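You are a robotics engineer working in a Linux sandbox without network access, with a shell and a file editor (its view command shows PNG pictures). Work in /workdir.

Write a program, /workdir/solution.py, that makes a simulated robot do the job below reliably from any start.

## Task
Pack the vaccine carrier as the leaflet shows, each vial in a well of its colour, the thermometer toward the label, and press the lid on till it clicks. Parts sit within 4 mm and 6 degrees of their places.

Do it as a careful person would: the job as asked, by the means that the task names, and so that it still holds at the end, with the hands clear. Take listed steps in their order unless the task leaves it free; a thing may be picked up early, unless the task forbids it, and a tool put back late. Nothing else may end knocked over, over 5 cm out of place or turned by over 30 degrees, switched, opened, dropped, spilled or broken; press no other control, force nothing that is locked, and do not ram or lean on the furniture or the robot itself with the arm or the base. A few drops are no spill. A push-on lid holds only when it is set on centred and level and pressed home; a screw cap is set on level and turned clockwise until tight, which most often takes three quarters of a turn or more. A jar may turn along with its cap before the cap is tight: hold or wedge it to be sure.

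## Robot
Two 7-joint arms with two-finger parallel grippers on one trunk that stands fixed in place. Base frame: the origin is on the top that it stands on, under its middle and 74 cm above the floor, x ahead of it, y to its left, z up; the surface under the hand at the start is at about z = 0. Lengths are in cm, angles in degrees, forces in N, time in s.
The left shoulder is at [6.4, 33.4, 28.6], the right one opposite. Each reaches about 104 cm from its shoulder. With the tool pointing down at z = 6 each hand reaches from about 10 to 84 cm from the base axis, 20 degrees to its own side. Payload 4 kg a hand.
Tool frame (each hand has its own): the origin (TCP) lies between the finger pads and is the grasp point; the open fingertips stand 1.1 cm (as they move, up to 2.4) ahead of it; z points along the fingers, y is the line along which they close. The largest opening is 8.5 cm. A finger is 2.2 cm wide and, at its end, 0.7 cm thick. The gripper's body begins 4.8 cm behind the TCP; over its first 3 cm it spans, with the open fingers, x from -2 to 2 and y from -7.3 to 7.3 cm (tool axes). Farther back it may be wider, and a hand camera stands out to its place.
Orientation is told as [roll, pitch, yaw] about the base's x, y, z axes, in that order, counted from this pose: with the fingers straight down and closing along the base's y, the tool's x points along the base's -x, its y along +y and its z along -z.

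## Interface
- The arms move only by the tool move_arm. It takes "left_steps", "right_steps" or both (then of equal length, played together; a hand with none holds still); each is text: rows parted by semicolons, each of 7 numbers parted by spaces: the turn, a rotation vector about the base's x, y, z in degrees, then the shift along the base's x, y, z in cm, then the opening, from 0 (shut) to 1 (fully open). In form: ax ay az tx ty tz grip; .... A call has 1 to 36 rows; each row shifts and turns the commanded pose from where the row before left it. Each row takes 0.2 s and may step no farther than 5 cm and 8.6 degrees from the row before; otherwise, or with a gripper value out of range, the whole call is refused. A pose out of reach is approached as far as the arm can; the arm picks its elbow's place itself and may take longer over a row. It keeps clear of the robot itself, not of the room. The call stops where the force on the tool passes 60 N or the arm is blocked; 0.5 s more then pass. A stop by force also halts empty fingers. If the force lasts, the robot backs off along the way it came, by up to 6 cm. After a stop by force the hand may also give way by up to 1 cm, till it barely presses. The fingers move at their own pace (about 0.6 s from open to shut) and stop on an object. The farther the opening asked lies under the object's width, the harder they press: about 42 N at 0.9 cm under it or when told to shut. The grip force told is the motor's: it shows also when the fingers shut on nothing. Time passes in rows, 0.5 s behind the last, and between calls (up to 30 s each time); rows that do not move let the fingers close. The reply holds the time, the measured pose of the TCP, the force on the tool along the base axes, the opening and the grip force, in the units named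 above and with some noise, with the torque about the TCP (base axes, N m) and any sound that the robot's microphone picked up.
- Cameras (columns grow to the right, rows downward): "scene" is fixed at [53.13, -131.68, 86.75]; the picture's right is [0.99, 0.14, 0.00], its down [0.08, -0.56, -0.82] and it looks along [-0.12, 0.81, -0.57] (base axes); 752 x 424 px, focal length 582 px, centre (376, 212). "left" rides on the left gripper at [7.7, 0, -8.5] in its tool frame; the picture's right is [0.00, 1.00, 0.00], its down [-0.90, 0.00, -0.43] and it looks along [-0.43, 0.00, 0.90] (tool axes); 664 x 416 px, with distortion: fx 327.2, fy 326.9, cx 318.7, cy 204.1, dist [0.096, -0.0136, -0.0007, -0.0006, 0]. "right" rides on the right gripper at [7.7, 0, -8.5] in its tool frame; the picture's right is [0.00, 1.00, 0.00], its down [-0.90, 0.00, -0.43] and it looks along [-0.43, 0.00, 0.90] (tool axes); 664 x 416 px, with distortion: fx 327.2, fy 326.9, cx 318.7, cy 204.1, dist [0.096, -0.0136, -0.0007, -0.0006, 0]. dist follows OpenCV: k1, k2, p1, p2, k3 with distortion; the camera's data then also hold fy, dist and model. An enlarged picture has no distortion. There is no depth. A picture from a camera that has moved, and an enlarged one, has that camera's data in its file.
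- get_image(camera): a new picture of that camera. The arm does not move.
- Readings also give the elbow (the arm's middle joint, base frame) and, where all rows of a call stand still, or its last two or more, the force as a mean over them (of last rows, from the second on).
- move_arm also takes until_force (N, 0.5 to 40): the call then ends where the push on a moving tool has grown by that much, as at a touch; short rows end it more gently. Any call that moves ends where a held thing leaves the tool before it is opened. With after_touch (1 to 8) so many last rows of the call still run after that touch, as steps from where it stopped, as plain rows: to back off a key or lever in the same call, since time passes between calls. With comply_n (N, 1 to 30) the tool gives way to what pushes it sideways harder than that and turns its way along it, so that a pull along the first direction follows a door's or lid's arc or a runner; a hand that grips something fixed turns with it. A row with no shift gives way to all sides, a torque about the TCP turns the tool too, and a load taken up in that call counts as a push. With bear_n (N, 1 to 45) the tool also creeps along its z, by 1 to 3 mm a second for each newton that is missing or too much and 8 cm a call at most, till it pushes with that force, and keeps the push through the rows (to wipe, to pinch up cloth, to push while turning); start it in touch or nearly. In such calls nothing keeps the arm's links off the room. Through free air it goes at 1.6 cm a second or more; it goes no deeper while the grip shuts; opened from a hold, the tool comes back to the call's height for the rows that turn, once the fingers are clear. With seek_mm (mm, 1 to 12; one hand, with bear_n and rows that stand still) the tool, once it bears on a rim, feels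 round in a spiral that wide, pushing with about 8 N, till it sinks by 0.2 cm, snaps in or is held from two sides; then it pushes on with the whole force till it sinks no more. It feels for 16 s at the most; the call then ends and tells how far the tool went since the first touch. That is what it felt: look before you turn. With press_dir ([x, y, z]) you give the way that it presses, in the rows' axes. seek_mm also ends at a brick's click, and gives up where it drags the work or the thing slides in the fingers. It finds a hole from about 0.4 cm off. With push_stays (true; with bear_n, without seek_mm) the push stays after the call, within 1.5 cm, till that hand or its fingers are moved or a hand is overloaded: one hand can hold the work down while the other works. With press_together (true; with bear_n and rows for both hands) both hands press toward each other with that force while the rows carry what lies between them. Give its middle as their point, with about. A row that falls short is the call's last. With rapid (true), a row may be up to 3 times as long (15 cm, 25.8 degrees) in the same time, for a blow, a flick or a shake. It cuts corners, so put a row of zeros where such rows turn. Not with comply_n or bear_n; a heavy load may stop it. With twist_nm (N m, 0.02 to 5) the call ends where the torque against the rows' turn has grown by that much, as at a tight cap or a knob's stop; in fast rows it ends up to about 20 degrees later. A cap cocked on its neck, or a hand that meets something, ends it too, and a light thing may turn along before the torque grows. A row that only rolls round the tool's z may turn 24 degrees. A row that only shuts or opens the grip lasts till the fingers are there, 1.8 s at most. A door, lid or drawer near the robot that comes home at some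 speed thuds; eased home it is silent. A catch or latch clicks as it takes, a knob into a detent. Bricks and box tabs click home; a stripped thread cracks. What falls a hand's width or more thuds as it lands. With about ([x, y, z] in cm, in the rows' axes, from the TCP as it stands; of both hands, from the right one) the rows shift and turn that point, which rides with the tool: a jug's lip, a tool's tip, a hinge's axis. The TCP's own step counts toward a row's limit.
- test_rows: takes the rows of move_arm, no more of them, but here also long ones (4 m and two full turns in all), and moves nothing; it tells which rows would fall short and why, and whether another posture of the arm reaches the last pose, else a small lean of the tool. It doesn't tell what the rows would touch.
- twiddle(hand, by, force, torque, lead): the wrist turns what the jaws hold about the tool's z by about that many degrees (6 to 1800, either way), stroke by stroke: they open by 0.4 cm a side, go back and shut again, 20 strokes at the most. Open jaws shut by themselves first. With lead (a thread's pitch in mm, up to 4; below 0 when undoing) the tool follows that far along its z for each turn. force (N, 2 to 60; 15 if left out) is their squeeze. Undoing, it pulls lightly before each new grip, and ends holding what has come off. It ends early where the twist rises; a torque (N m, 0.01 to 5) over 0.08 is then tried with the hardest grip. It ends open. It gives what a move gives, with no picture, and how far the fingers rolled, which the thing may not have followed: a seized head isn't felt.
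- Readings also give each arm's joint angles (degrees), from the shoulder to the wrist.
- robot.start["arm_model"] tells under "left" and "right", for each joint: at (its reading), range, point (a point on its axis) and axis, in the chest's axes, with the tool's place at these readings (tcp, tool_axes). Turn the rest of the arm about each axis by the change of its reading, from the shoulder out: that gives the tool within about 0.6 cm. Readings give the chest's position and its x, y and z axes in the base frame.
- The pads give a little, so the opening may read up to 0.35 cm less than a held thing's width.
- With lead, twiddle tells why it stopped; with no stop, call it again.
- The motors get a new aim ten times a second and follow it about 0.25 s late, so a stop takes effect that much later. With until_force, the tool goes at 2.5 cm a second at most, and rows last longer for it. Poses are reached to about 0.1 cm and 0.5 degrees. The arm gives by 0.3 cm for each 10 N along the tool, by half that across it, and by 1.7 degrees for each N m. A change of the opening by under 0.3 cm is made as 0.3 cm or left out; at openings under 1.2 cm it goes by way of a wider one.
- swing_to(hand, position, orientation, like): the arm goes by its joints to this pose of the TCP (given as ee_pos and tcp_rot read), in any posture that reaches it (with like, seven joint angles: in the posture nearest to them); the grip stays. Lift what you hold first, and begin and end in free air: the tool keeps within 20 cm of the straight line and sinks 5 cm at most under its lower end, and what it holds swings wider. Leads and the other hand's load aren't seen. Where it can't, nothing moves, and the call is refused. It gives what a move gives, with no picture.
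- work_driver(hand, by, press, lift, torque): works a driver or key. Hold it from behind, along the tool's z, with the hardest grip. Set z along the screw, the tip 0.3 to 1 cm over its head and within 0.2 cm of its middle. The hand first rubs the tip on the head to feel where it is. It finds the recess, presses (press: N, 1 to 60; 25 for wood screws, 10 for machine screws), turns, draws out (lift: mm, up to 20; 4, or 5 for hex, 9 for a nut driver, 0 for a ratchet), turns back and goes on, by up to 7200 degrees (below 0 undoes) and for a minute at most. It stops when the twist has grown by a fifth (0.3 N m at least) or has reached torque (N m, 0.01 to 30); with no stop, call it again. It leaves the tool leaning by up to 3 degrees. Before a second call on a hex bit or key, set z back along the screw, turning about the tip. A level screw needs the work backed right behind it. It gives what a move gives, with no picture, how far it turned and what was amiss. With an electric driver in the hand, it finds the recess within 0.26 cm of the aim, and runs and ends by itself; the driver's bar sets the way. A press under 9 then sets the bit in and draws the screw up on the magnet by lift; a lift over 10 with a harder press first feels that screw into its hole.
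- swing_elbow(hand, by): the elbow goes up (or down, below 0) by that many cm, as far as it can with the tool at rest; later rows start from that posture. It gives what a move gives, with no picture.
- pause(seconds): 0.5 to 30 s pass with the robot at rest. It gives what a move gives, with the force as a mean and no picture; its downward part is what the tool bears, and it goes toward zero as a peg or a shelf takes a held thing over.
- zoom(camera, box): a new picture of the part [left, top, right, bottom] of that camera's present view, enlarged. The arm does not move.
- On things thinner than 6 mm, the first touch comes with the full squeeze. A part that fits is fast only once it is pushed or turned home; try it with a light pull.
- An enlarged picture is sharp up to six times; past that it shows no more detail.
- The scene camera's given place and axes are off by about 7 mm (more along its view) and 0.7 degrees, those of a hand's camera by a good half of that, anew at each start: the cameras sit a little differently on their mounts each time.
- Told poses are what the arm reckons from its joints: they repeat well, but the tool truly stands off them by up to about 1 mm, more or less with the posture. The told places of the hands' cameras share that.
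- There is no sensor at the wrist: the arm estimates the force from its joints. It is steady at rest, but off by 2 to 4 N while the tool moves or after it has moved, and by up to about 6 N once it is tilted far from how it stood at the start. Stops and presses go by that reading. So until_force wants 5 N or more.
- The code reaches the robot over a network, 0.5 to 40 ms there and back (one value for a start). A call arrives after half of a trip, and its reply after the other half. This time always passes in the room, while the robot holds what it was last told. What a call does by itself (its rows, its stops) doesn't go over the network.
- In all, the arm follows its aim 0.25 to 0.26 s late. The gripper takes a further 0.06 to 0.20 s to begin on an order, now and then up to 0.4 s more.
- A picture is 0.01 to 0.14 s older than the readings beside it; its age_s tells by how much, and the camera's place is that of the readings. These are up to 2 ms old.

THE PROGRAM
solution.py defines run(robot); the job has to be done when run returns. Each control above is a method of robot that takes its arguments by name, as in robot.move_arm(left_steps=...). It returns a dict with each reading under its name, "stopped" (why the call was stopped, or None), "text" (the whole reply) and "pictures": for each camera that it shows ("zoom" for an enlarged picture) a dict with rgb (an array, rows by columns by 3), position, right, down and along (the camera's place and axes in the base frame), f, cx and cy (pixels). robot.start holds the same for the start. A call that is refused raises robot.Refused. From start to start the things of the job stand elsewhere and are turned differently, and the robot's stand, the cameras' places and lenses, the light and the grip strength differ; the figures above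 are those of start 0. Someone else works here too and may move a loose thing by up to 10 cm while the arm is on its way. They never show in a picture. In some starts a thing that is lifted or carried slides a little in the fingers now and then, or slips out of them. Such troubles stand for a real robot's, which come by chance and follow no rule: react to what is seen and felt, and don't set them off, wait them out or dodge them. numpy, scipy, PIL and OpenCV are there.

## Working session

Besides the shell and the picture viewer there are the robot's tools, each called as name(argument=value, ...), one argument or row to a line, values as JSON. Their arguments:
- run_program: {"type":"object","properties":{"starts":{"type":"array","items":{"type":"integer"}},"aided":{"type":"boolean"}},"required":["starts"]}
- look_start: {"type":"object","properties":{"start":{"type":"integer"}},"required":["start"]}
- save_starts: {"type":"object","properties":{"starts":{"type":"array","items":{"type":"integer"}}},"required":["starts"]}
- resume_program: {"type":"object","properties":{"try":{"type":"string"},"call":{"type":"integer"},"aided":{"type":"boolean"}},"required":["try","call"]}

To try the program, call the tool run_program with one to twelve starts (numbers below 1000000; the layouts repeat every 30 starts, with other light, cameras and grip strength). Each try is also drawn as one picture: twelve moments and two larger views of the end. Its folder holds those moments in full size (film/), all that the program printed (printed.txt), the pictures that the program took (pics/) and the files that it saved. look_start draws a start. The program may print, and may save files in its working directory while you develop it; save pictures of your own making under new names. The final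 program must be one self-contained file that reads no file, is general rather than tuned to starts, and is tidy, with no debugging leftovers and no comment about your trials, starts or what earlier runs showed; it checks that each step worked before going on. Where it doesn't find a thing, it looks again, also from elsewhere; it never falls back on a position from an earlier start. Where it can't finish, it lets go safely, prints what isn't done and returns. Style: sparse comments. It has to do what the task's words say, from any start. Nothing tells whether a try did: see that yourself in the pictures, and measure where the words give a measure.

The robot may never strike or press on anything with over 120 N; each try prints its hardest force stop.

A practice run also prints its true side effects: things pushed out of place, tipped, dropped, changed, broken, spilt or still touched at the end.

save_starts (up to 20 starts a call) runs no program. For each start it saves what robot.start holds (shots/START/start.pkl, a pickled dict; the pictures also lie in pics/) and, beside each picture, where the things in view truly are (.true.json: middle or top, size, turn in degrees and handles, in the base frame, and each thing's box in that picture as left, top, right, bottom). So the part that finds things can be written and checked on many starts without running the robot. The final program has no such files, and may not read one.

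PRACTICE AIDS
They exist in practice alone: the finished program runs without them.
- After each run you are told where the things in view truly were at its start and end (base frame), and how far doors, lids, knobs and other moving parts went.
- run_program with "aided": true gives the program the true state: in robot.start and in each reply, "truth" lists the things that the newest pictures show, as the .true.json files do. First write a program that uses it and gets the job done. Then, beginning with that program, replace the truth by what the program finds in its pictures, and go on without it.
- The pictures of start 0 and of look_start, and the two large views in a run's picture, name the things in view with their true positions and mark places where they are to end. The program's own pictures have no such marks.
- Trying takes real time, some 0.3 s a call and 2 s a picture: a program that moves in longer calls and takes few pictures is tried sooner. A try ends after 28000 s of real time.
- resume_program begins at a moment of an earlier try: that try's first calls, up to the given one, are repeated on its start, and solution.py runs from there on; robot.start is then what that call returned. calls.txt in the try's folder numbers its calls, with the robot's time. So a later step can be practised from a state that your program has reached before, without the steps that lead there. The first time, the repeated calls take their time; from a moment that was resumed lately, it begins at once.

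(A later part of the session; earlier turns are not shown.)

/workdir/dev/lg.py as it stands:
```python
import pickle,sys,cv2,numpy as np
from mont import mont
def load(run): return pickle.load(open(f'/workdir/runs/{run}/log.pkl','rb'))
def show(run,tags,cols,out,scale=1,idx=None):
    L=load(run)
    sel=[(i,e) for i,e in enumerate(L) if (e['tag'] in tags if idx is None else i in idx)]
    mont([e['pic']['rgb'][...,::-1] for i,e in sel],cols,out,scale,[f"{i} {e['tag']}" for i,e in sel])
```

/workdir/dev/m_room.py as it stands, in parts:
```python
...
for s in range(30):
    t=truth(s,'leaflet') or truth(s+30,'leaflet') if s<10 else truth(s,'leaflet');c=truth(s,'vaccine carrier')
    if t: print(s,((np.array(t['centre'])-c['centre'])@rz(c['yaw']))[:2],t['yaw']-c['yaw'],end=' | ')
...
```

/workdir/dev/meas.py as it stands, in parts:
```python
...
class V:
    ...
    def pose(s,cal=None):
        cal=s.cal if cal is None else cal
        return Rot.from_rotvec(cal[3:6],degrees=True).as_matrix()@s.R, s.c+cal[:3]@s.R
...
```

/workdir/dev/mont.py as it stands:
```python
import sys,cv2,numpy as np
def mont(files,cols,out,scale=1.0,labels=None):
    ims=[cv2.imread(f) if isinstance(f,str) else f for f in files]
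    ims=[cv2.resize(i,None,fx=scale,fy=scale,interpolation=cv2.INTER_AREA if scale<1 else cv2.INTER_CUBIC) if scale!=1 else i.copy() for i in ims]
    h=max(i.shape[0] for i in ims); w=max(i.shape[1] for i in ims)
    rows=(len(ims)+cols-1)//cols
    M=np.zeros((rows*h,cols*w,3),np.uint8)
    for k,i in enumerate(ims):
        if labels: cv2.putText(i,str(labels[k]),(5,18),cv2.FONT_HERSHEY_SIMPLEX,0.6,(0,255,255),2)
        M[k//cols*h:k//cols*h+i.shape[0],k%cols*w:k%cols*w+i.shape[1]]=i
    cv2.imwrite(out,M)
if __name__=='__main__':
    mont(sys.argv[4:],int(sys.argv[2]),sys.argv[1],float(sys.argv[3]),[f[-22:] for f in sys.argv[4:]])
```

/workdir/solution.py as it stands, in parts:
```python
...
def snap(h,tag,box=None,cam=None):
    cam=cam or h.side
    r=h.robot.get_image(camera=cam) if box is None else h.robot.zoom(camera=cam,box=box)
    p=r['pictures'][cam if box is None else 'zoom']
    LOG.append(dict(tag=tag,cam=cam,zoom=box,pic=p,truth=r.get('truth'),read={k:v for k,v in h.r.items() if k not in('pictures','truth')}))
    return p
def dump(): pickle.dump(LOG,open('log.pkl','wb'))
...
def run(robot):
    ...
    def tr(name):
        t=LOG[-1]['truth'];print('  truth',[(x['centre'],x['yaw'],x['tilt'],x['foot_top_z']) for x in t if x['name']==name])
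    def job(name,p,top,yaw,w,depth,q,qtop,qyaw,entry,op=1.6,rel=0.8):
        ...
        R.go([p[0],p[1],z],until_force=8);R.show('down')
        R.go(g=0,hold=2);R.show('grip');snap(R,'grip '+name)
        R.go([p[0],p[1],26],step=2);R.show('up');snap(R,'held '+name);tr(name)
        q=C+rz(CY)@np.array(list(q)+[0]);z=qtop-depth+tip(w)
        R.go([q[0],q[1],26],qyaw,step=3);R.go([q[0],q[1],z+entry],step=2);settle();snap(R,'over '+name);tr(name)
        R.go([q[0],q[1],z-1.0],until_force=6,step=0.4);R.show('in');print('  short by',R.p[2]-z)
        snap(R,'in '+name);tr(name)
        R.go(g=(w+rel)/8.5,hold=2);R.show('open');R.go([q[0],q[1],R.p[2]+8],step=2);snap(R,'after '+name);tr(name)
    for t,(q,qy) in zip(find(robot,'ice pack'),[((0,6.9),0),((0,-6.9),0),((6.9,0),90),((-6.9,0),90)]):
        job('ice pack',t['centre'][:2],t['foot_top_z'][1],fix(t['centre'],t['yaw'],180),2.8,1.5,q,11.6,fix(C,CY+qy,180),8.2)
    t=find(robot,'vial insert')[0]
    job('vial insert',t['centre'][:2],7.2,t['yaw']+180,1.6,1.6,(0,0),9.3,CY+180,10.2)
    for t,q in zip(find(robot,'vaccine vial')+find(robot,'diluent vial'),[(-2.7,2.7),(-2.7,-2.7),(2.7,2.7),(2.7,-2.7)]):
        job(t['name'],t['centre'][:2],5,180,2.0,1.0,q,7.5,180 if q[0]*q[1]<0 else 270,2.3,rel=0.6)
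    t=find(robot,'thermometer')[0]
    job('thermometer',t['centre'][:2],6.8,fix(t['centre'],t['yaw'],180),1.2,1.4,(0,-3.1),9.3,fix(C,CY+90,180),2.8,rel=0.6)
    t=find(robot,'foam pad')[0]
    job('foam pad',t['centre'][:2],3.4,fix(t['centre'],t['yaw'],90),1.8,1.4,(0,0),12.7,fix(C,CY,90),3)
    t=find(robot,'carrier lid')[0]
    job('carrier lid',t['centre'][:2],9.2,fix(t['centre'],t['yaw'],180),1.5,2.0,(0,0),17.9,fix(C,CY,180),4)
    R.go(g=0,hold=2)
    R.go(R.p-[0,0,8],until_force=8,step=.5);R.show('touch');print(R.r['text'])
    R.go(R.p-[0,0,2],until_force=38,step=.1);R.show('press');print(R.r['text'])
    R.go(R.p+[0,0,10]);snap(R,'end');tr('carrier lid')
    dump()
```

View /workdir/dev/m1.png

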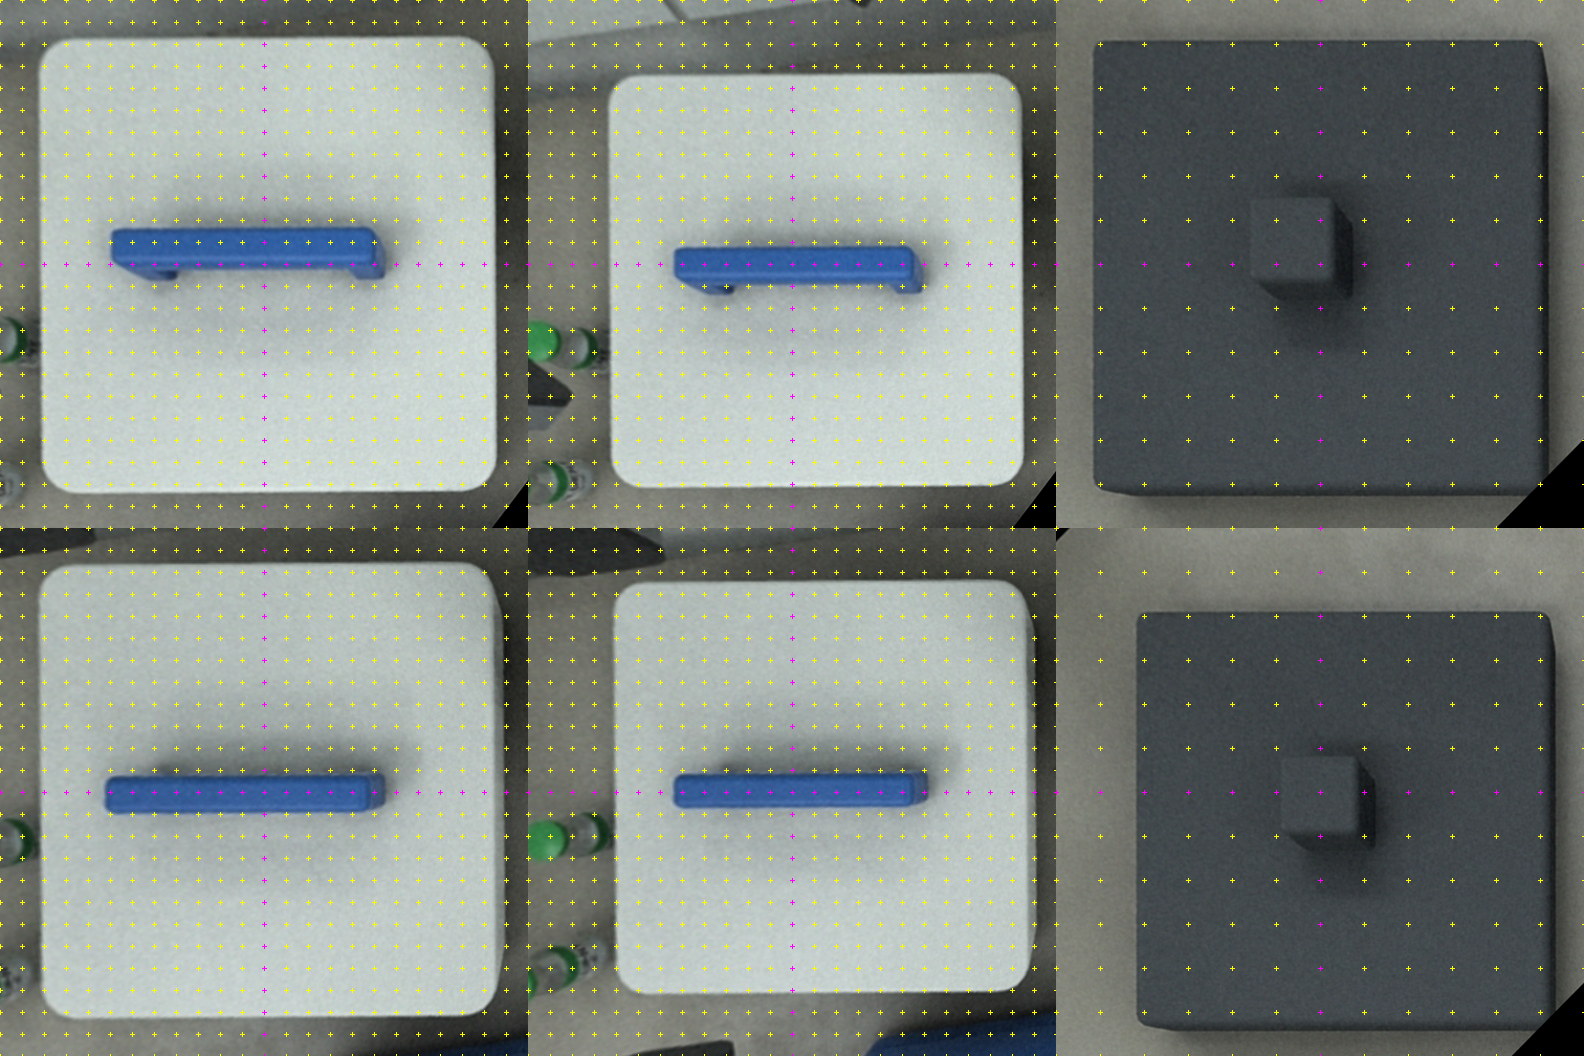

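```bash
cd /workdir/dev
cat > a_core.py <<'E'
"""Packs the vaccine carrier as its leaflet shows: four ice packs, the insert, four vials, the
thermometer, the foam pad and the lid. Lengths are in cm, angles in degrees, poses 4x4 matrices."""
import itertools
import re
from dataclasses import dataclass, field

import cv2
import numpy as np
from scipy.ndimage import gaussian_filter1d, map_coordinates
from scipy.optimize import least_squares
from scipy.spatial.transform import Rotation


class Trouble(Exception):
    """A step went wrong in a way that the step itself cannot mend."""


# ---------------------------------------------------------------- poses

def shift(x=0.0, y=0.0, z=0.0):
    T = np.eye(4)
    T[:3, 3] = x, y, z
    return T


def turn(x=0.0, y=0.0, z=0.0):
    T = np.eye(4)
    T[:3, :3] = cv2.Rodrigues(np.radians([x, y, z]).astype(float))[0]
    return T


def inv(T):
    return np.linalg.inv(T)


def carry(T, points):
    return np.asarray(points, float) @ T[:3, :3].T + T[:3, 3]


def unit(v):
    return v / np.maximum(np.linalg.norm(v, axis=-1, keepdims=True), 1e-9)


def wrap(angle, period=360.0):
    return (angle + period / 2) % period - period / 2


def heading(v):
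    return np.degrees(np.arctan2(v[1], v[0]))


def rotvec(T):
    return Rotation.from_matrix(T[:3, :3]).as_rotvec(degrees=True)


def tilt_of(T):
    return np.degrees(np.arccos(np.clip(T[2, 2], -1, 1)))


def apart(A, B):
    return np.linalg.norm(A[:3, 3] - B[:3, 3]), np.linalg.norm(rotvec(A @ inv(B)))


def spread(A, B):
    return np.linalg.norm(A[:2, 3] - B[:2, 3])


def at_height(T, z):
    return shift(z=z - T[2, 3]) @ T


DOWN = np.diag([-1.0, 1.0, -1.0, 1.0])


def tool(yaw, lean=0.0):
    """Fingers down; a positive lean tips the wrist away from the camera's side."""
    return turn(z=yaw) @ turn(y=lean) @ DOWN


def yaw_of(T):
    return heading(T[:3, 1]) - 90


# ---------------------------------------------------------------- solids

@dataclass
class Block:
    """A box whose upright edges are rounded; a cylinder if they are rounded all the way."""
    pose: np.ndarray
    half: tuple
    corner: float = 0.0

    def moved(self, T):
        return Block(T @ self.pose, self.half, self.corner)

    def distance(self, points):
        q = np.abs((points - self.pose[:3, 3]) @ self.pose[:3, :3]) - self.half
        flat = q[..., :2] + self.corner
        side = np.linalg.norm(np.maximum(flat, 0), axis=-1) + np.minimum(flat.max(-1), 0) - self.corner
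        return np.hypot(np.maximum(side, 0), np.maximum(q[..., 2], 0)) + np.minimum(np.maximum(side, q[..., 2]), 0)

    def skin(self, gap=1.5):
        axes = [np.linspace(-h, h, int(2 * h / gap) + 2) for h in self.half]
        points = np.array(list(itertools.product(*axes)))
        points = points[(np.abs(points) >= np.array(self.half) - 1e-6).any(1)]
        core = np.array(self.half[:2]) - self.corner
        inner = np.clip(points[:, :2], -core, core)
        out = points[:, :2] - inner
        points[:, :2] = inner + unit(out) * np.minimum(np.linalg.norm(out, axis=1), self.corner)[:, None]
        return carry(self.pose, points)


def block(length, width, low, high, x=0.0, y=0.0, corner=0.0):
    return Block(shift(x, y, (low + high) / 2), (length / 2, width / 2, (high - low) / 2), corner)


def cylinder(radius, low, high, x=0.0, y=0.0):
    return block(2 * radius, 2 * radius, low, high, x, y, radius)


def clearance(points, blocks):
    return min((b.distance(points).min() for b in blocks), default=np.inf)


# ---------------------------------------------------------------- the robot

FULL_OPENING = 8.5
UPPER_ARM, FOREARM, WRIST = 42.08, 31.43, 30.95
MAST = [cylinder(5.0, 0, 7.5), block(19, 5.4, 7.5, 11, x=-2.7),
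        cylinder(2.4, 0, 66).moved(shift(z=10) @ turn(y=-15)), block(14, 16, 76, 94, x=-13)]
HAND_BODY = np.vstack([b.skin(2.0) for b in (
    cylinder(3.8, -14, -6.5), cylinder(4.8, -36, -14), block(4, 3.6, -11.5, -7.2, x=8.4),
    block(5, 9, -19, -15, x=6.5), block(3, 4, -14, -8, x=-4.6))])


def tip_depth(opening):
    """How far the fingertips stand ahead of the TCP."""
    return 1.1 + np.sqrt(5.75 ** 2 - (opening / 2 - 0.565) ** 2) - 4.4


def finger_outline(opening):
    """Rows of half width, distance from the middle and depth along the back of a finger."""
    tip, pad = tip_depth(opening), opening / 2
    return np.array([[1.1, pad, tip], [1.1, pad + 0.7, tip], [1.1, pad + 0.75, tip - 1.8],
                     [0.75, pad + 2.9, tip - 4.8], [0.9, 6.1 + 0.14 * opening, -6.5], [0.9, 6.1 + 0.14 * opening, -8.5]])


def hand_points(opening):
    outline = finger_outline(opening)
    t = np.linspace(0, len(outline) - 1, 4 * len(outline) - 3)
    back = np.column_stack([np.interp(t, np.arange(len(outline)), c) for c in outline.T])
    link = np.linspace([1.95, opening / 2 + 1.2, tip_depth(opening) - 4.0], [1.95, 2.0, -7.7], 4)
    quarter = np.vstack([back, link, back * [0, 1, 1]])
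    return np.vstack([quarter * [sx, sy, 1] for sx in (1, -1) for sy in (1, -1)] + [HAND_BODY])


def straight(A, B, step=4.5, twist=8.0):
    gap, angle = apart(A, B)
    count = max(1, int(np.ceil(max(gap / step, angle / twist))))
    w, path = rotvec(B @ inv(A)), []
    for t in np.linspace(0, 1, count + 1)[1:]:
        T = turn(*(w * t)) @ A
        T[:3, 3] = A[:3, 3] + t * (B[:3, 3] - A[:3, 3])
        path.append(T)
    return path


class Arm:
    def __init__(self, robot, side):
        self.robot, self.side = robot, side
        self.sign = 1 if side == 'right' else -1
        self.shoulder = np.add(robot.start['chest position'], robot.start['arm_model'][side]['point'][1])
        x, y, z = self.shoulder
        self.base = [cylinder(5.2, 0, z - 8, x, y), cylinder(7.0, z - 8, z + 42, x, y)]
        self.opening = FULL_OPENING
        self.mount = np.eye(4)
        self.heard = ''
        self.note(robot.start)

    def note(self, reply):
        key = self.side + '_'
        self.pose = shift(*reply[key + 'ee_pos']) @ DOWN
        self.pose[:3, :3] = Rotation.from_euler('xyz', reply[key + 'tcp_rot'], degrees=True).as_matrix() @ DOWN[:3, :3]
        self.joints = np.array(reply[key + 'joint angles'])
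        self.force = np.array(reply[key + 'contact_force'])
        self.width, self.squeeze = reply[key + 'grip_width'], reply[key + 'grasp_force']
        self.heard += reply['text']
        return reply['stopped']

    def posture(self, T):
        """Bearing of the wrist, shoulder, elbow and wrist bend and wrist roll with the elbow up; None beyond reach."""
        d = T[:3, 3] - WRIST * T[:3, 2] - self.shoulder
        span = np.linalg.norm(d)
        if not UPPER_ARM - FOREARM + 1 < span < UPPER_ARM + FOREARM:
            return None
        elbow = np.degrees(np.arccos((span ** 2 - UPPER_ARM ** 2 - FOREARM ** 2) / (2 * UPPER_ARM * FOREARM)))
        lift = np.degrees(np.arccos(d[2] / span) - np.arccos((span ** 2 + UPPER_ARM ** 2 - FOREARM ** 2) / (2 * UPPER_ARM * span)))
        M = inv(turn(z=heading(d)) @ turn(y=lift + elbow)) @ T
        return heading(d), lift, elbow, tilt_of(M), -heading([-M[2, 0], M[2, 1]]) % 360

    def slack(self, T):
        """Degrees by which the tightest joint stays clear of its stop."""
        posture = self.posture(T)
        if posture is None:
            return -90.0
        _, _, elbow, bend, roll = posture
        return min(145 - elbow, elbow - 12, 117 - bend, bend - 10, 162 - abs(roll - 180))

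    def route(self, A, B, late_turn=False):
        """Poses from A to B that keep the wrist within its range and away from the shoulder."""
        ends = []
        for T in (A, B):
            d = T[:3, 3] - WRIST * T[:3, 2] - self.shoulder
            bearing, posture = heading(d), self.posture(T)
            roll = posture[4] if posture else (yaw_of(T) - bearing) % 360
            if T is self.pose:
                roll += 360 * round((180 + self.sign * self.joints[6] - roll) / 360)
            yaw = bearing + roll + wrap(yaw_of(T) - bearing - roll)
            ends.append((d, bearing, yaw, rotvec(turn(z=-yaw) @ T @ DOWN)))
        (d0, a0, yaw0, w0), (d1, a1, yaw1, w1) = ends
        r0, r1 = np.hypot(*d0[:2]), np.hypot(*d1[:2])

        def along(t):
            if abs(a1 - a0) > 80:
                bearing, radius = a0 + t * (a1 - a0), r0 + t * (r1 - r0)
            else:
                d = d0 + t * (d1 - d0)
                bearing, radius = heading(d), max(np.hypot(*d[:2]), min(r0, r1))
            s = max(0.0, 2 * t - 1) if late_turn else t
            yaw = yaw0 + s * (yaw1 - yaw0) if late_turn else bearing + (yaw0 - a0) * (1 - s) + (yaw1 - a1) * s
            T = turn(z=yaw) @ turn(*(w0 + s * (w1 - w0))) @ DOWN
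            T[:3, 3] = self.shoulder + radius * turn(z=bearing)[:3, 0] + WRIST * T[:3, 2]
            T[2, 3] = A[2, 3] + t * (B[2, 3] - A[2, 3])
            return T

        t = np.linspace(0, 1, 25)
        coarse = [along(x) for x in t]
        cost = np.cumsum([0] + [max(*np.divide(apart(P, Q), (4.0, 7.5)), 1e-6) for P, Q in zip(coarse, coarse[1:])])
        return [along(x) for x in np.interp(np.linspace(0, cost[-1], int(cost[-1]) + 2)[1:], cost, t)]

    def rows(self, path, start):
        steps = ([*rotvec(B @ inv(A)), *(B[:3, 3] - A[:3, 3]), self.opening / FULL_OPENING]
                 for A, B in zip([start] + path, path))
        return {self.side + '_steps': '; '.join(' '.join(f'{x:.4f}' for x in row) for row in steps)}

    def follow(self, path, **guards):
        """Plays the poses and returns why the arm was stopped, if it was."""
        for first in range(0, len(path), 30):
            part = path[first:first + 30]
            part = straight(self.pose, part[0], 4.8, 8.4) + part[1:]
            stopped = self.note(self.robot.move_arm(**self.rows(part[:36], self.pose), **guards))
            if stopped:
                return stopped
            gap, angle = apart(self.pose, part[-1])
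            if gap > 1.5 or angle > 5:
                return 'fell short'
        return None

    def line(self, T, step=4.0, **guards):
        return self.follow(straight(self.pose, T, step), **guards)

    def settle(self, T, gap=0.04, angle=0.3):
        for _ in range(3):
            off = apart(self.pose, T)
            if off[0] < gap and off[1] < angle:
                break
            stopped = self.line(T)
            if stopped:
                return stopped
        return None

    def set_fingers(self, opening):
        self.opening = float(np.clip(opening, 0, FULL_OPENING))
        return self.follow([self.pose] * 2)

    def swing(self, T):
        """Goes to an upright tool pose by the joints and ends with the elbow up."""
        bearing, lift, elbow, bend, roll = self.posture(T)
        like = [self.sign * bearing, lift, 0, elbow, 0, bend, self.sign * (roll - 180)]
        return self.note(self.robot.swing_to(hand=self.side, position=T[:3, 3].tolist(),
                                             orientation=[0.0, 0.0, float(wrap(yaw_of(T)))], like=[float(q) for q in like]))

    def test(self, path):
        return self.robot.test_rows(**self.rows(path, self.pose))
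E
cat > t_aided.py <<'E'

import pickle
LOG=[]
def snap(arm,tag,zoom=None):
    r=arm.robot.get_image(camera=arm.side)
    LOG.append(dict(tag=tag,cam=arm.side,pic=r['pictures'][arm.side],truth=r.get('truth'),pose=arm.pose.copy(),width=arm.width,opening=arm.opening))
    for t in r['truth']: remember(t)
    return r['truth']
KNOWN=[]
def remember(t):
    same=[k for k in KNOWN if k['name']==t['name']]
    n={'ice pack':4,'vaccine vial':2,'diluent vial':2}.get(t['name'],1)
    d=lambda k:np.linalg.norm(np.subtract(k['centre'],t['centre']))
    if same and (len(same)>=n or min(map(d,same))<1): 
        k=min(same,key=d)
        if d(k)<1 or n==1: k.update(t)
    else: KNOWN.append(dict(t))
def tpose(t): return shift(*t['centre'][:2],t['foot_top_z'][0])@turn(z=t['yaw'])
SPEC={'ice pack':(9.5,2.8,1.5,180,(0,12,-12,22,-22)),'vial insert':(7.2,1.4,1.6,30,(0,15,-15)),'vaccine vial':(5,2.4,2.1,15,(20,-20,30,-30)),'diluent vial':(5,2.4,2.1,15,(20,-20,30,-30)),
 'thermometer':(6.8,1.2,1.5,180,(0,15,-15)),'foam pad':(3.4,1.8,1.4,90,(0,12,-12,22,-22)),'carrier lid':(9.2,1.4,2.0,180,(0,))}
def run(robot):
    try: main(robot)
    finally: pickle.dump(LOG,open('log.pkl','wb'))
def main(robot):
    L,R=Arm(robot,'left'),Arm(robot,'right')
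    for t in robot.start['truth']: remember(t)
    def polar(a,b,r,z,roll): return shift(*(a.shoulder[:2]+r*turn(z=b)[:2,0]),z)@tool(b+roll)
    def say(a,tag,st): print('  ',tag,a.side[0],a.pose[:3,3].round(2),'F',a.force,'w',a.width,a.squeeze,(st or '')[:110] if not st or 'changed by' not in st else 'touch')
    def go(a,T,**k):
        st=a.follow(a.route(a.pose,T,**k))
        if st: say(a,'GO',st);print(a.joints,T[:3,3]); raise Trouble(st)
    def park(a):
        a.line(at_height(a.pose,max(30,a.pose[2,3])))
        go(a,polar(a,-160 if a is L else -100,26,40,180))
    OFF=shift()
    for a in(L,R):
        b=heading(a.pose[:3,3]-a.shoulder)
        st=a.swing(polar(a,b,34,42,100 if a.sign*a.joints[6]<0 else 260));say(a,'home',st);print(a.joints)
    def look(a,x,y,z,roll):
        b=heading(np.array([x,y,0])-a.shoulder)
        go(a,shift(x,y,z)@tool(b+roll,20));snap(a,'survey')
    park(R)
    look(L,32,5,42,90);look(L,20,5,42,180);park(L)
    for x,y,roll in[(30,-40,180),(45,-40,180),(45,-20,90),(35,0,180),(22,-8,180)]: look(R,x,y,42,roll)
    car=[k for k in KNOWN if k['name']=='vaccine carrier'][0];C=tpose(car)
    active=R;placed=[]
    def obstacles(but):
        o=MAST+L.base+R.base+[block(200,10,0,100,y=49).moved(C)]
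        for k in KNOWN:
            if k is but or k.get('done'): continue
            if k['name']=='leaflet': o.append(block(42,1,0,30).moved(tpose(k)@shift(y=-9.6)@turn(x=-28)))
            else: o.append(block(*k['size'][:2],0,k['size'][2],corner=1.2*('vial' in k['name'] and 'insert' not in k['name'])).moved(tpose(k)))
        return o
    inside=[block(21,1.1+1,0,9.7,y=9.45).moved(C@turn(z=90*k)) for k in range(4)]
    packs=[block(10.5,2.8,2,11.5,y=6.87).moved(C@turn(z=90*k)) for k in range(4)]
    def do(name,goal,sym,entry):
        nonlocal active
        for attempt in range(3):
            c=[k for k in KNOWN if k['name']==name and not k.get('done')]
            if not c: print('MISSING',name);return
            k=c[0];top,w,depth,step,leans=SPEC[name];P=tpose(k)
            if k['tilt']>20: print('FALLEN',k);k['done']=1;return
            pick=hand_points(w+1.6);put=hand_points(w+.6);obs=obstacles(k);best=[]
            for a in(R,L):
              for tz in range(0,360,step):
                for lean in leans:
                    G=shift(z=top-depth+.8)@tool(tz,lean)@shift(z=.8-tip_depth(w));T=P@G
                    s=min(a.slack(T),a.slack(at_height(T,25)))
                    if s<3: continue
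                    c1=clearance(carry(T,pick),obs)
                    for sz in range(0,360,sym):
                        Q=goal@turn(z=sz)@G
                        s2=min(a.slack(Q),a.slack(at_height(Q,25)))
                        if s2<3: continue
                        c2=clearance(carry(Q,put),packs) if name not in('ice pack','carrier lid','foam pad') else 1
                        best.append((min(c1,3)+3*min(c2,.6)+.05*min(s,s2,20)-.03*abs(lean)+.01*lean+(a is R)*1.5,a,G,T,Q,round(c1,1),round(c2,2),round(s),round(s2),lean))
            best.sort(key=lambda x:-x[0]);_,a,G,T,Q,*info=best[0];print('==',name,k['centre'],a.side,info)
            if a is not active: park(active);active=a
            a.opening=w+1.6
            a.line(at_height(a.pose,max(25,a.pose[2,3])));go(a,at_height(T,25))
            if not LOG[-1].get('tested'):
                r=a.test([T,at_height(T,25)]);print('   test',r['text'][:300],[x for x in r if x not in('text','pictures')][:6] if name=='vial insert' else '')
            def near(tr): 
                c=[t for t in tr if t['name']==name]
                return min(c,key=lambda t:np.linalg.norm(np.subtract(t['centre'],k['centre']))) if c else None
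            def moved(tag):
                t=near(snap(a,tag+' '+name))
                if t is None or spread(tpose(t),P)>.3: print('   MOVED at',tag,t and (t['centre'],t['yaw']),'from',P[:3,3],heading(P[:3,0]).round());k.update(t or {});return True
            if moved('high'): continue
            st=a.line(shift(z=5)@T) or a.settle(shift(z=5)@T)
            if st: say(a,'PRE',st);a.line(at_height(a.pose,25));k['done']=1;return
            if moved('pre'): continue
            st=a.line(T,until_force=8)
            if st: say(a,'DOWN',st)
            if moved('down'): a.line(at_height(a.pose,25));continue
            a.set_fingers(0);say(a,'grip',None);snap(a,'grip '+name)
            def inhand(tag):
                tr=snap(a,tag+' '+name);exp=carry(a.pose@inv(G),[0,0,top/2])
                c=[t for t in tr if t['name']==name]
                if c:
                    t=min(c,key=lambda t:np.linalg.norm(t['centre']-exp));d=(t['centre']-exp)@turn(z=yaw_of(a.pose)+180)[:3,:3]
                    if np.abs(d).max()>.3 or t['tilt']>2: print('   SLID',tag,d.round(1),'tilt',t['tilt'],'dyaw',round(wrap(t['yaw']-heading((a.pose@inv(G))[:3,0]))),'w',a.width,t['centre'],t['foot_top_z'])
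                    return t
                print('   LOST',tag)
            st=a.line(at_height(T,25),step=3);t=inhand('held')
            if not st: st=a.follow(a.route(a.pose,at_height(Q,25),late_turn=name=='carrier lid'));t=inhand('moved')
            if not st: st=a.line(shift(z=entry)@Q,step=3) or a.settle(shift(z=entry)@Q);t=inhand('over')
            if st:
                say(a,'CARRY',st);print(a.heard[-300:]);a.line(at_height(a.pose,30));snap(a,'lost')
                if t: k.update(t)
                continue
            st=a.line(shift(z=-.4)@Q,step=.4,until_force=6);say(a,'in %.2f'%(a.pose[2,3]-Q[2,3]),st);t=inhand('in')
            if name=='carrier lid':
                a.heard='';st=a.line(shift(z=-1.5)@a.pose,step=.1,until_force=38);say(a,'press %.2f'%(a.pose[2,3]-Q[2,3]),st);print([l for l in a.heard.split('\n') if not l.startswith(('left','right','chest','clock'))]);inhand('pressed')
            a.set_fingers(w+.6);a.line(at_height(a.pose,25));tr=snap(a,'after '+name)
            t=min([t for t in tr if t['name']==name],key=lambda t:spread(tpose(t),goal))
            print('   end',(inv(C)@tpose(t))[:3,3].round(2),round(wrap(t['yaw']-car['yaw'])),t['tilt']);k.update(t);k['done']=1
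            return
    for j in range(4): do('ice pack',C@turn(z=90*j)@shift(0,6.87,2),180,8.2)
    do('vial insert',C@shift(z=2),360,10)
    for n,x in(('vaccine vial',-2.7),('diluent vial',2.7)):
        for y in(2.7,-2.7): do(n,C@shift(x,y,2.4),15,2.3)
    do('thermometer',C@shift(0,-3.1,2.4)@turn(z=90),180,2.6)
    do('foam pad',C@shift(z=9.3),90,2.8)
    do('carrier lid',C@shift(z=8.7),180,4.8)
E
cat a_core.py t_aided.py > ../solution.py
```

```text
(no output)
```

run_program(
  starts=[3],
  aided=true,
)

```text
start 3: the program crashed; ended at 21 s after 10 calls; force stops 0; side effects: none; picture: runs/008_start3/film.png
truly, at the start (base frame, cm): ice pack middle [67.8, -39.0, 4.8], turned -148.0 degrees; ice pack middle [53.1, -41.0, 4.8], turned -54.0 degrees; ice pack middle [57.8, -25.3, 5.2], turned 52.0 degrees; ice pack middle [62.5, -29.0, 5.2], turned 52.0 degrees; vial insert middle [14.5, 2.6, 3.6], turned -22.0 degrees; vaccine vial middle [9.8, 11.6, 2.5], turned 162.0 degrees; vaccine vial middle [4.2, 22.2, 2.5], turned -133.0 degrees; diluent vial middle [32.7, 23.7, 2.5], turned -35.0 degrees; diluent vial middle [25.5, 20.4, 2.5], turned 32.0 degrees; thermometer middle [19.7, 11.2, 3.4], turned 41.0 degrees; foam pad middle [23.8, -33.3, 1.7], turned 45.0 degrees; carrier lid middle [44.1, 13.3, 4.6], turned -53.0 degrees; ice pack rack middle [55.4, -23.4, 1.3], turned -38.0 degrees; vaccine carrier middle [31.5, -11.0, 4.9], turned -45.0 degrees; leaflet middle [71.5, -11.8, 13.3], turned -50.0 degrees
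truly, at the end (base frame, cm): ice pack middle [67.8, -39.0, 4.8], turned -148.0 degrees; ice pack middle [53.1, -41.0, 4.8], turned -54.0 degrees; ice pack middle [57.8, -25.3, 5.2], turned 52.0 degrees; ice pack middle [62.5, -29.0, 5.2], turned 52.0 degrees; vial insert middle [14.5, 2.6, 3.6], turned -22.0 degrees; vaccine vial middle [9.8, 11.6, 2.5], turned 162.0 degrees; vaccine vial middle [4.2, 22.2, 2.5], turned -133.0 degrees; diluent vial middle [32.7, 23.7, 2.5], turned -35.0 degrees; diluent vial middle [25.5, 20.4, 2.5], turned 32.0 degrees; thermometer middle [19.7, 11.2, 3.4], turned 41.0 degrees; foam pad middle [23.8, -33.3, 1.7], turned 45.0 degrees; carrier lid middle [44.1, 13.3, 4.6], turned -53.0 degrees
   home l [33.63 13.42 41.99] F [ 2.1 -0.2 -1. ] w 8.53 0.1 
[32.3  3.5 -3.2 82.2  0.3 94.3 80.7]
   home r [ 39.53 -31.53  42.03] F [-0.8  2.7 -0.8] w 8.53 0.0 
[-0.9  3.  -3.4 82.6  0.1 94.2 80.6]
   GO l [-4.66  6.69 41.02] F [ 0.3 -0.4 -0.1] w 8.53 0.0 fell short
[ 54.3 -15.5 -39.3  97.3 -12.8  85.4  18.6] [-18.16200814  24.55747627  40.        ]
Traceback (most recent call last):
  File "solution.py", line 306, in run
    try: main(robot)
         ~~~~^^^^^^^
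  File "solution.py", line 327, in main
    look(L,32,5,42,90);look(L,20,5,42,180);park(L)
                                           ~~~~^^^
  File "solution.py", line 318, in park
    go(a,polar(a,-160 if a is L else -100,26,40,180))
    ~~^^^^^^^^^^^^^^^^^^^^^^^^^^^^^^^^^^^^^^^^^^^^^^^
  File "solution.py", line 315, in go
    if st: say(a,'GO',st);print(a.joints,T[:3,3]); raise Trouble(st)
                                                   ^^^^^^^^^^^^^^^^^
<run_path>.Trouble: fell short
```

```bash
cd /workdir/dev; python3 - <<'E'
s=open('a_core.py').read()
s=s.replace('''        """Goes to an upright tool pose by the joints and ends with the elbow up."""
        bearing, lift, elbow, bend, roll = self.posture(T)
        like = [self.sign * bearing, lift, 0, elbow, 0, bend, self.sign * (roll - 180)]
        return self.note(self.robot.swing_to(hand=self.side, position=T[:3, 3].tolist(),
                                             orientation=[0.0, 0.0, float(wrap(yaw_of(T)))], like=[float(q) for q in like]))
''','''        """Goes by the joints to a pose whose tool lies in the arm's plane, and ends with the elbow up."""
        bearing, lift, elbow, bend, roll = self.posture(T)
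        like = np.array([self.sign * bearing, lift, 0, elbow, 0, bend, self.sign * (roll - 180)])
        angles = Rotation.from_matrix((T @ DOWN)[:3, :3]).as_euler('xyz', degrees=True)
        return self.note(self.robot.swing_to(hand=self.side, position=T[:3, 3].tolist(),
                                             orientation=angles.tolist(), like=like.tolist()))

    def polar(self, bearing, radius, height, roll=180.0, outward=0.0):
        """The pose with the wrist at this bearing and radius and the fingers tipped outward."""
        T = turn(z=bearing) @ turn(y=-outward) @ tool(roll)
        return shift(*(self.shoulder * [1, 1, 0] + radius * turn(z=bearing)[:3, 0] + [0, 0, height + WRIST] + WRIST * T[:3, 2])) @ T
''')
open('a_core.py','w').write(s)
s=open('t_aided.py').read()
s=s.replace("""        go(a,polar(a,-160 if a is L else -100,26,40,180))
""","""        b=-55 if a is L else -10
        go(a,a.polar(b,36,36));say(a,'parked',a.swing(a.polar(b,18,63,180,80)));print(a.joints)
    def unpark(a):
        say(a,'unparked',a.swing(a.polar(-55 if a is L else -10,36,36)));print(a.joints)
""").replace("park(L)\n","park(L);unpark(R)\n").replace("park(active);active=a","park(active);unpark(a);active=a").replace("look(L,32,5,42,90);look(L,20,5,42,180)","look(L,32,5,38,90);look(L,22,-5,38,180)").replace("look(R,x,y,42,roll)","look(R,x,y,38,roll)").replace("(30,-40,180),(45,-40,180)","(42,-50,180),(55,-40,180)")
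open('t_aided.py','w').write(s)
E
cat a_core.py t_aided.py > ../solution.py
```

```text
(no output)
```

run_program(
  starts=[3],
  aided=true,
)

```text
start 3: the program ran to its end; ended at 359 s after 348 calls; force stops 0; side effects: none; picture: runs/009_start3/film.png
truly, at the start (base frame, cm): ice pack middle [67.8, -39.0, 4.8], turned -148.0 degrees; ice pack middle [53.1, -41.0, 4.8], turned -54.0 degrees; ice pack middle [57.8, -25.3, 5.2], turned 52.0 degrees; ice pack middle [62.5, -29.0, 5.2], turned 52.0 degrees; vial insert middle [14.5, 2.6, 3.6], turned -22.0 degrees; vaccine vial middle [9.8, 11.6, 2.5], turned 162.0 degrees; vaccine vial middle [4.2, 22.2, 2.5], turned -133.0 degrees; diluent vial middle [32.7, 23.7, 2.5], turned -35.0 degrees; diluent vial middle [25.5, 20.4, 2.5], turned 32.0 degrees; thermometer middle [19.7, 11.2, 3.4], turned 41.0 degrees; foam pad middle [23.8, -33.3, 1.7], turned 45.0 degrees; carrier lid middle [44.1, 13.3, 4.6], turned -53.0 degrees; ice pack rack middle [55.4, -23.4, 1.3], turned -38.0 degrees; vaccine carrier middle [31.5, -11.0, 4.9], turned -45.0 degrees; leaflet middle [71.5, -11.8, 13.3], turned -50.0 degrees
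truly, at the end (base frame, cm): vial insert middle [31.3, -10.9, 5.6], turned -44.0 degrees; vaccine vial middle [31.3, -7.1, 4.9], turned 74.0 degrees; vaccine vial middle [27.4, -10.8, 5.0], turned -15.0 degrees; diluent vial middle [35.2, -10.9, 4.9], turned 3.0 degrees; diluent vial middle [31.4, -14.6, 4.9], turned -57.0 degrees; thermometer middle [28.3, -12.3, 7.0], turned 42.0 degrees; foam pad middle [30.8, -10.5, 11.5], turned 43.0 degrees; carrier lid middle [31.5, -11.0, 13.3], turned -45.0 degrees; vaccine carrier middle [31.5, -11.0, 4.9], turned -45.0 degrees; ice pack rack middle [55.4, -23.4, 1.3], turned -38.0 degrees; leaflet middle [71.5, -11.8, 13.3], turned -50.0 degrees
.0, 12.8] [9.0, 16.7]
   end [0. 0. 2.] 6 0
== vaccine vial [9.8, 11.6, 2.5] right [np.float64(3.8), np.float64(-0.02), 35, 10, 20]
   test every row is in reach 
   grip r [10.33 11.52  5.26] F [0.5 0.7 1.2] w 2.35 34.5 
   in 1.71 r [31.48 -7.67  9.33] F [ 0.6 -0.3 -1.5] w 2.35 34.4 touch
   end [-2.9   2.47  2.4 ] 123 0
== vaccine vial [4.2, 22.2, 2.5] right [np.float64(3.1), np.float64(-0.22), 20, 31, -20]
   test every row is in reach 
   grip r [ 3.74 21.75  5.22] F [-0.2  1.4  0.2] w 2.4 34.6 
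   in 1.76 r [ 28.18 -11.     9.38] F [-0.4 -1.3  0.6] w 2.4 35.0 touch
   end [-1.77 -2.33  3.  ] 32 26
== diluent vial [32.7, 23.7, 2.5] right [np.float64(2.6), np.float64(-0.02), 18, 7, 20]
   test every row is in reach 
   grip r [32.26 24.07  5.13] F [-1.3  0.7 -0.6] w 2.4 34.7 
   in 1.19 r [ 34.8  -11.03   8.81] F [-3.4  1.   0.8] w 2.4 34.8 touch
   end [2.69 2.69 2.4 ] 45 0
== diluent vial [25.5, 20.4, 2.5] right [np.float64(3.2), np.float64(-0.02), 35, 9, 20]
   test every row is in reach 
   grip r [24.91 20.33  5.25] F [-1.1  1.4 -2.2] w 2.35 34.8 
   in 1.15 r [ 31.46 -14.24   8.77] F [-1.1  1.5 -0.2] w 2.35 35.2 touch
   end [ 2.69 -2.69  2.4 ] -12 0
== thermometer [19.7, 11.2, 3.4] right [np.float64(5.9), np.float64(0.47), 32, 17, 0]
   test every row is in reach 
   grip r [19.66 11.17  7.8 ] F [-0.9  0.1 -1.9] w 1.2 34.8 
   SLID held [ 0.1  0.1 -0.3] tilt 1 dyaw 0 w 1.2 [19.7, 11.3, 20.4] [17.0, 23.8]
   in 2.06 r [ 29.27 -13.19  12.21] F [-0.8  0.1  1.1] w 1.2 34.9 touch
   end [-1.34 -3.04  3.7 ] 87 27
== foam pad [23.8, -33.3, 1.7] right [np.float64(4.7), 1, 8, 28, -22]
   test every row is in reach 
   grip r [ 24.23 -33.8    4.48] F [-0.1 -1.2  3.2] w 1.07 35.0 
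   SLID held [ 0.  -0.  -0.8] tilt 1 dyaw 0 w 1.05 [23.8, -33.3, 21.4] [19.6, 23.1]
   SLID moved [ 0.   0.  -0.8] tilt 0 dyaw 0 w 1.05 [31.6, -11.1, 21.6] [19.9, 23.3]
   SLID over [-0.   0.1 -0.8] tilt 0 dyaw 0 w 1.05 [31.5, -10.9, 13.0] [11.2, 14.7]
   in 1.74 r [ 31.89 -11.34  15.36] F [ 0.3  1.1 -0.5] w 1.05 34.7 touch
   SLID in [-0.  -0.  -0.8] tilt 2 dyaw 1 w 1.05 [31.4, -10.9, 11.9] [10.0, 13.9]
   end [-0.78  0.07  7.4 ] 89 25
== carrier lid [44.1, 13.3, 4.6] right [np.float64(9.9), 1, 32, 29, 0]
   test every row is in reach 
   grip r [44.08 13.33  9.67] F [-1.5 -0.1 -0.8] w 1.6 34.6 
   in 0.15 r [ 31.49 -10.93  18.5 ] F [-2.   1.2 -3.3] w 1.6 35.3 touch
   press 0.02 r [ 31.47 -10.91  18.37] F [-10.4  -4.7  29.3] w 1.6 34.9 
['heard: snap']
   end [0.  0.  8.7] 0 0
```

```bash
cd /workdir/dev; head -42 ../runs/009_start3/printed.txt | grep -v "test every"| sed 's/np.float64//g'; python3 -c "
from lg import *
L=load('009_start3')
idx=[i for i,e in enumerate(L) if e['tag'] in('grip vial insert','held vial insert','over vial insert','after vial insert','grip vaccine vial','in vaccine vial','grip carrier lid','over carrier lid','grip foam pad','over thermometer')]
show('009_start3',[],4,'m1.png',0.6,idx)
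"
```

```text
   home l [33.63 13.42 41.99] F [ 2.1 -0.2 -1. ] w 8.53 0.1 
[32.3  3.5 -3.2 82.2  0.3 94.3 80.7]
   home r [ 39.58 -31.58  41.97] F [-0.5  2.  -1.4] w 8.53 0.0 
[-2.   3.3 -4.5 82.4  0.2 94.4 80.5]
   parked r [ 53.39 -41.78  88.53] F [-2.1  2.4 -2.1] w 8.53 0.1 
[-5.  -4.7  5.4 46.7 -0.5 57.9  1. ]
   parked l [34.13 -6.3  88.54] F [ 0.7 -0.2 -3.5] w 8.53 0.1 
[51.3 -4.5 -1.2 46.7 -2.9 57.6  1.9]
   unparked r [ 41.09 -39.62  35.9 ] F [-2.3  0.4 -1.5] w 8.53 0.0 
[-6.1  6.1  5.6 90.5 -0.7 83.6  1.9]
== ice pack [67.8, -39.0, 4.8] right [(4.9), 1, 29, 34, 0]
   grip r [ 67.78 -39.04  10.4 ] F [-0.3  1.  -1.8] w 2.8 34.4 
   in 0.00 r [36.39 -6.18 12.39] F [-0.2  0.6 -3.3] w 2.8 34.8 touch
   end [0.07 6.86 2.  ] 0 0
== ice pack [53.1, -41.0, 4.8] right [(5.8), 1, 27, 24, 0]
   grip r [ 53.03 -41.1   10.44] F [ 0.   2.4 -0.7] w 2.8 34.5 
   in 0.06 r [26.58 -6.19 12.45] F [-1.9  0.4 -2.3] w 2.8 35.0 touch
   end [-6.79 -0.14  2.  ] -90 0
== ice pack [57.8, -25.3, 5.2] right [(1.6), 1, 25, 12, 0]
   grip r [ 57.74 -25.3   10.72] F [-0.6 -0.5 -2. ] w 2.8 35.3 
   in 0.18 r [ 26.63 -15.84  12.57] F [-1.2 -0.7 -3.5] w 2.8 35.2 touch
   end [-0.07 -6.86  2.  ] -180 0
== ice pack [62.5, -29.0, 5.2] right [(6.0), 1, 30, 26, 0]
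   grip r [ 62.56 -29.01  10.84] F [-2.2 -1.  -0.8] w 2.8 35.1 
   SLID moved [ 0.   0.  -0.7] tilt 0 dyaw 0 w 2.8 [36.4, -15.8, 18.6] [13.9, 23.4]
   SLID over [-0.   0.1 -0.7] tilt 0 dyaw 0 w 2.8 [36.3, -15.8, 14.3] [9.5, 19.1]
   in 0.73 r [ 36.34 -15.85  13.12] F [-2.1  0.  -4. ] w 2.8 35.1 touch
   SLID in [ 0.   0.1 -0.7] tilt 0 dyaw 0 w 2.8 [36.3, -15.8, 6.8] [2.0, 11.6]
   end [ 6.79 -0.    2.  ] -90 0
== vial insert [14.5, 2.6, 3.6] right [(4.4), (1.82), 23, 22, 0]
   grip r [14.48  2.61  7.99] F [-1.6  1.7  0.1] w 1.4 34.6 
   in 7.20 r [ 31.43 -10.9   17.25] F [-1.4  1.8 -1.4] w 1.4 35.2 touch
   SLID in [-0.1  0.  -0. ] tilt 3 dyaw 4 w 1.4 [31.5, -11.0, 12.8] [9.0, 16.7]
   end [0. 0. 2.] 6 0
== vaccine vial [9.8, 11.6, 2.5] right [(3.8), (-0.02), 35, 10, 20]
   grip r [10.33 11.52  5.26] F [0.5 0.7 1.2] w 2.35 34.5 
```

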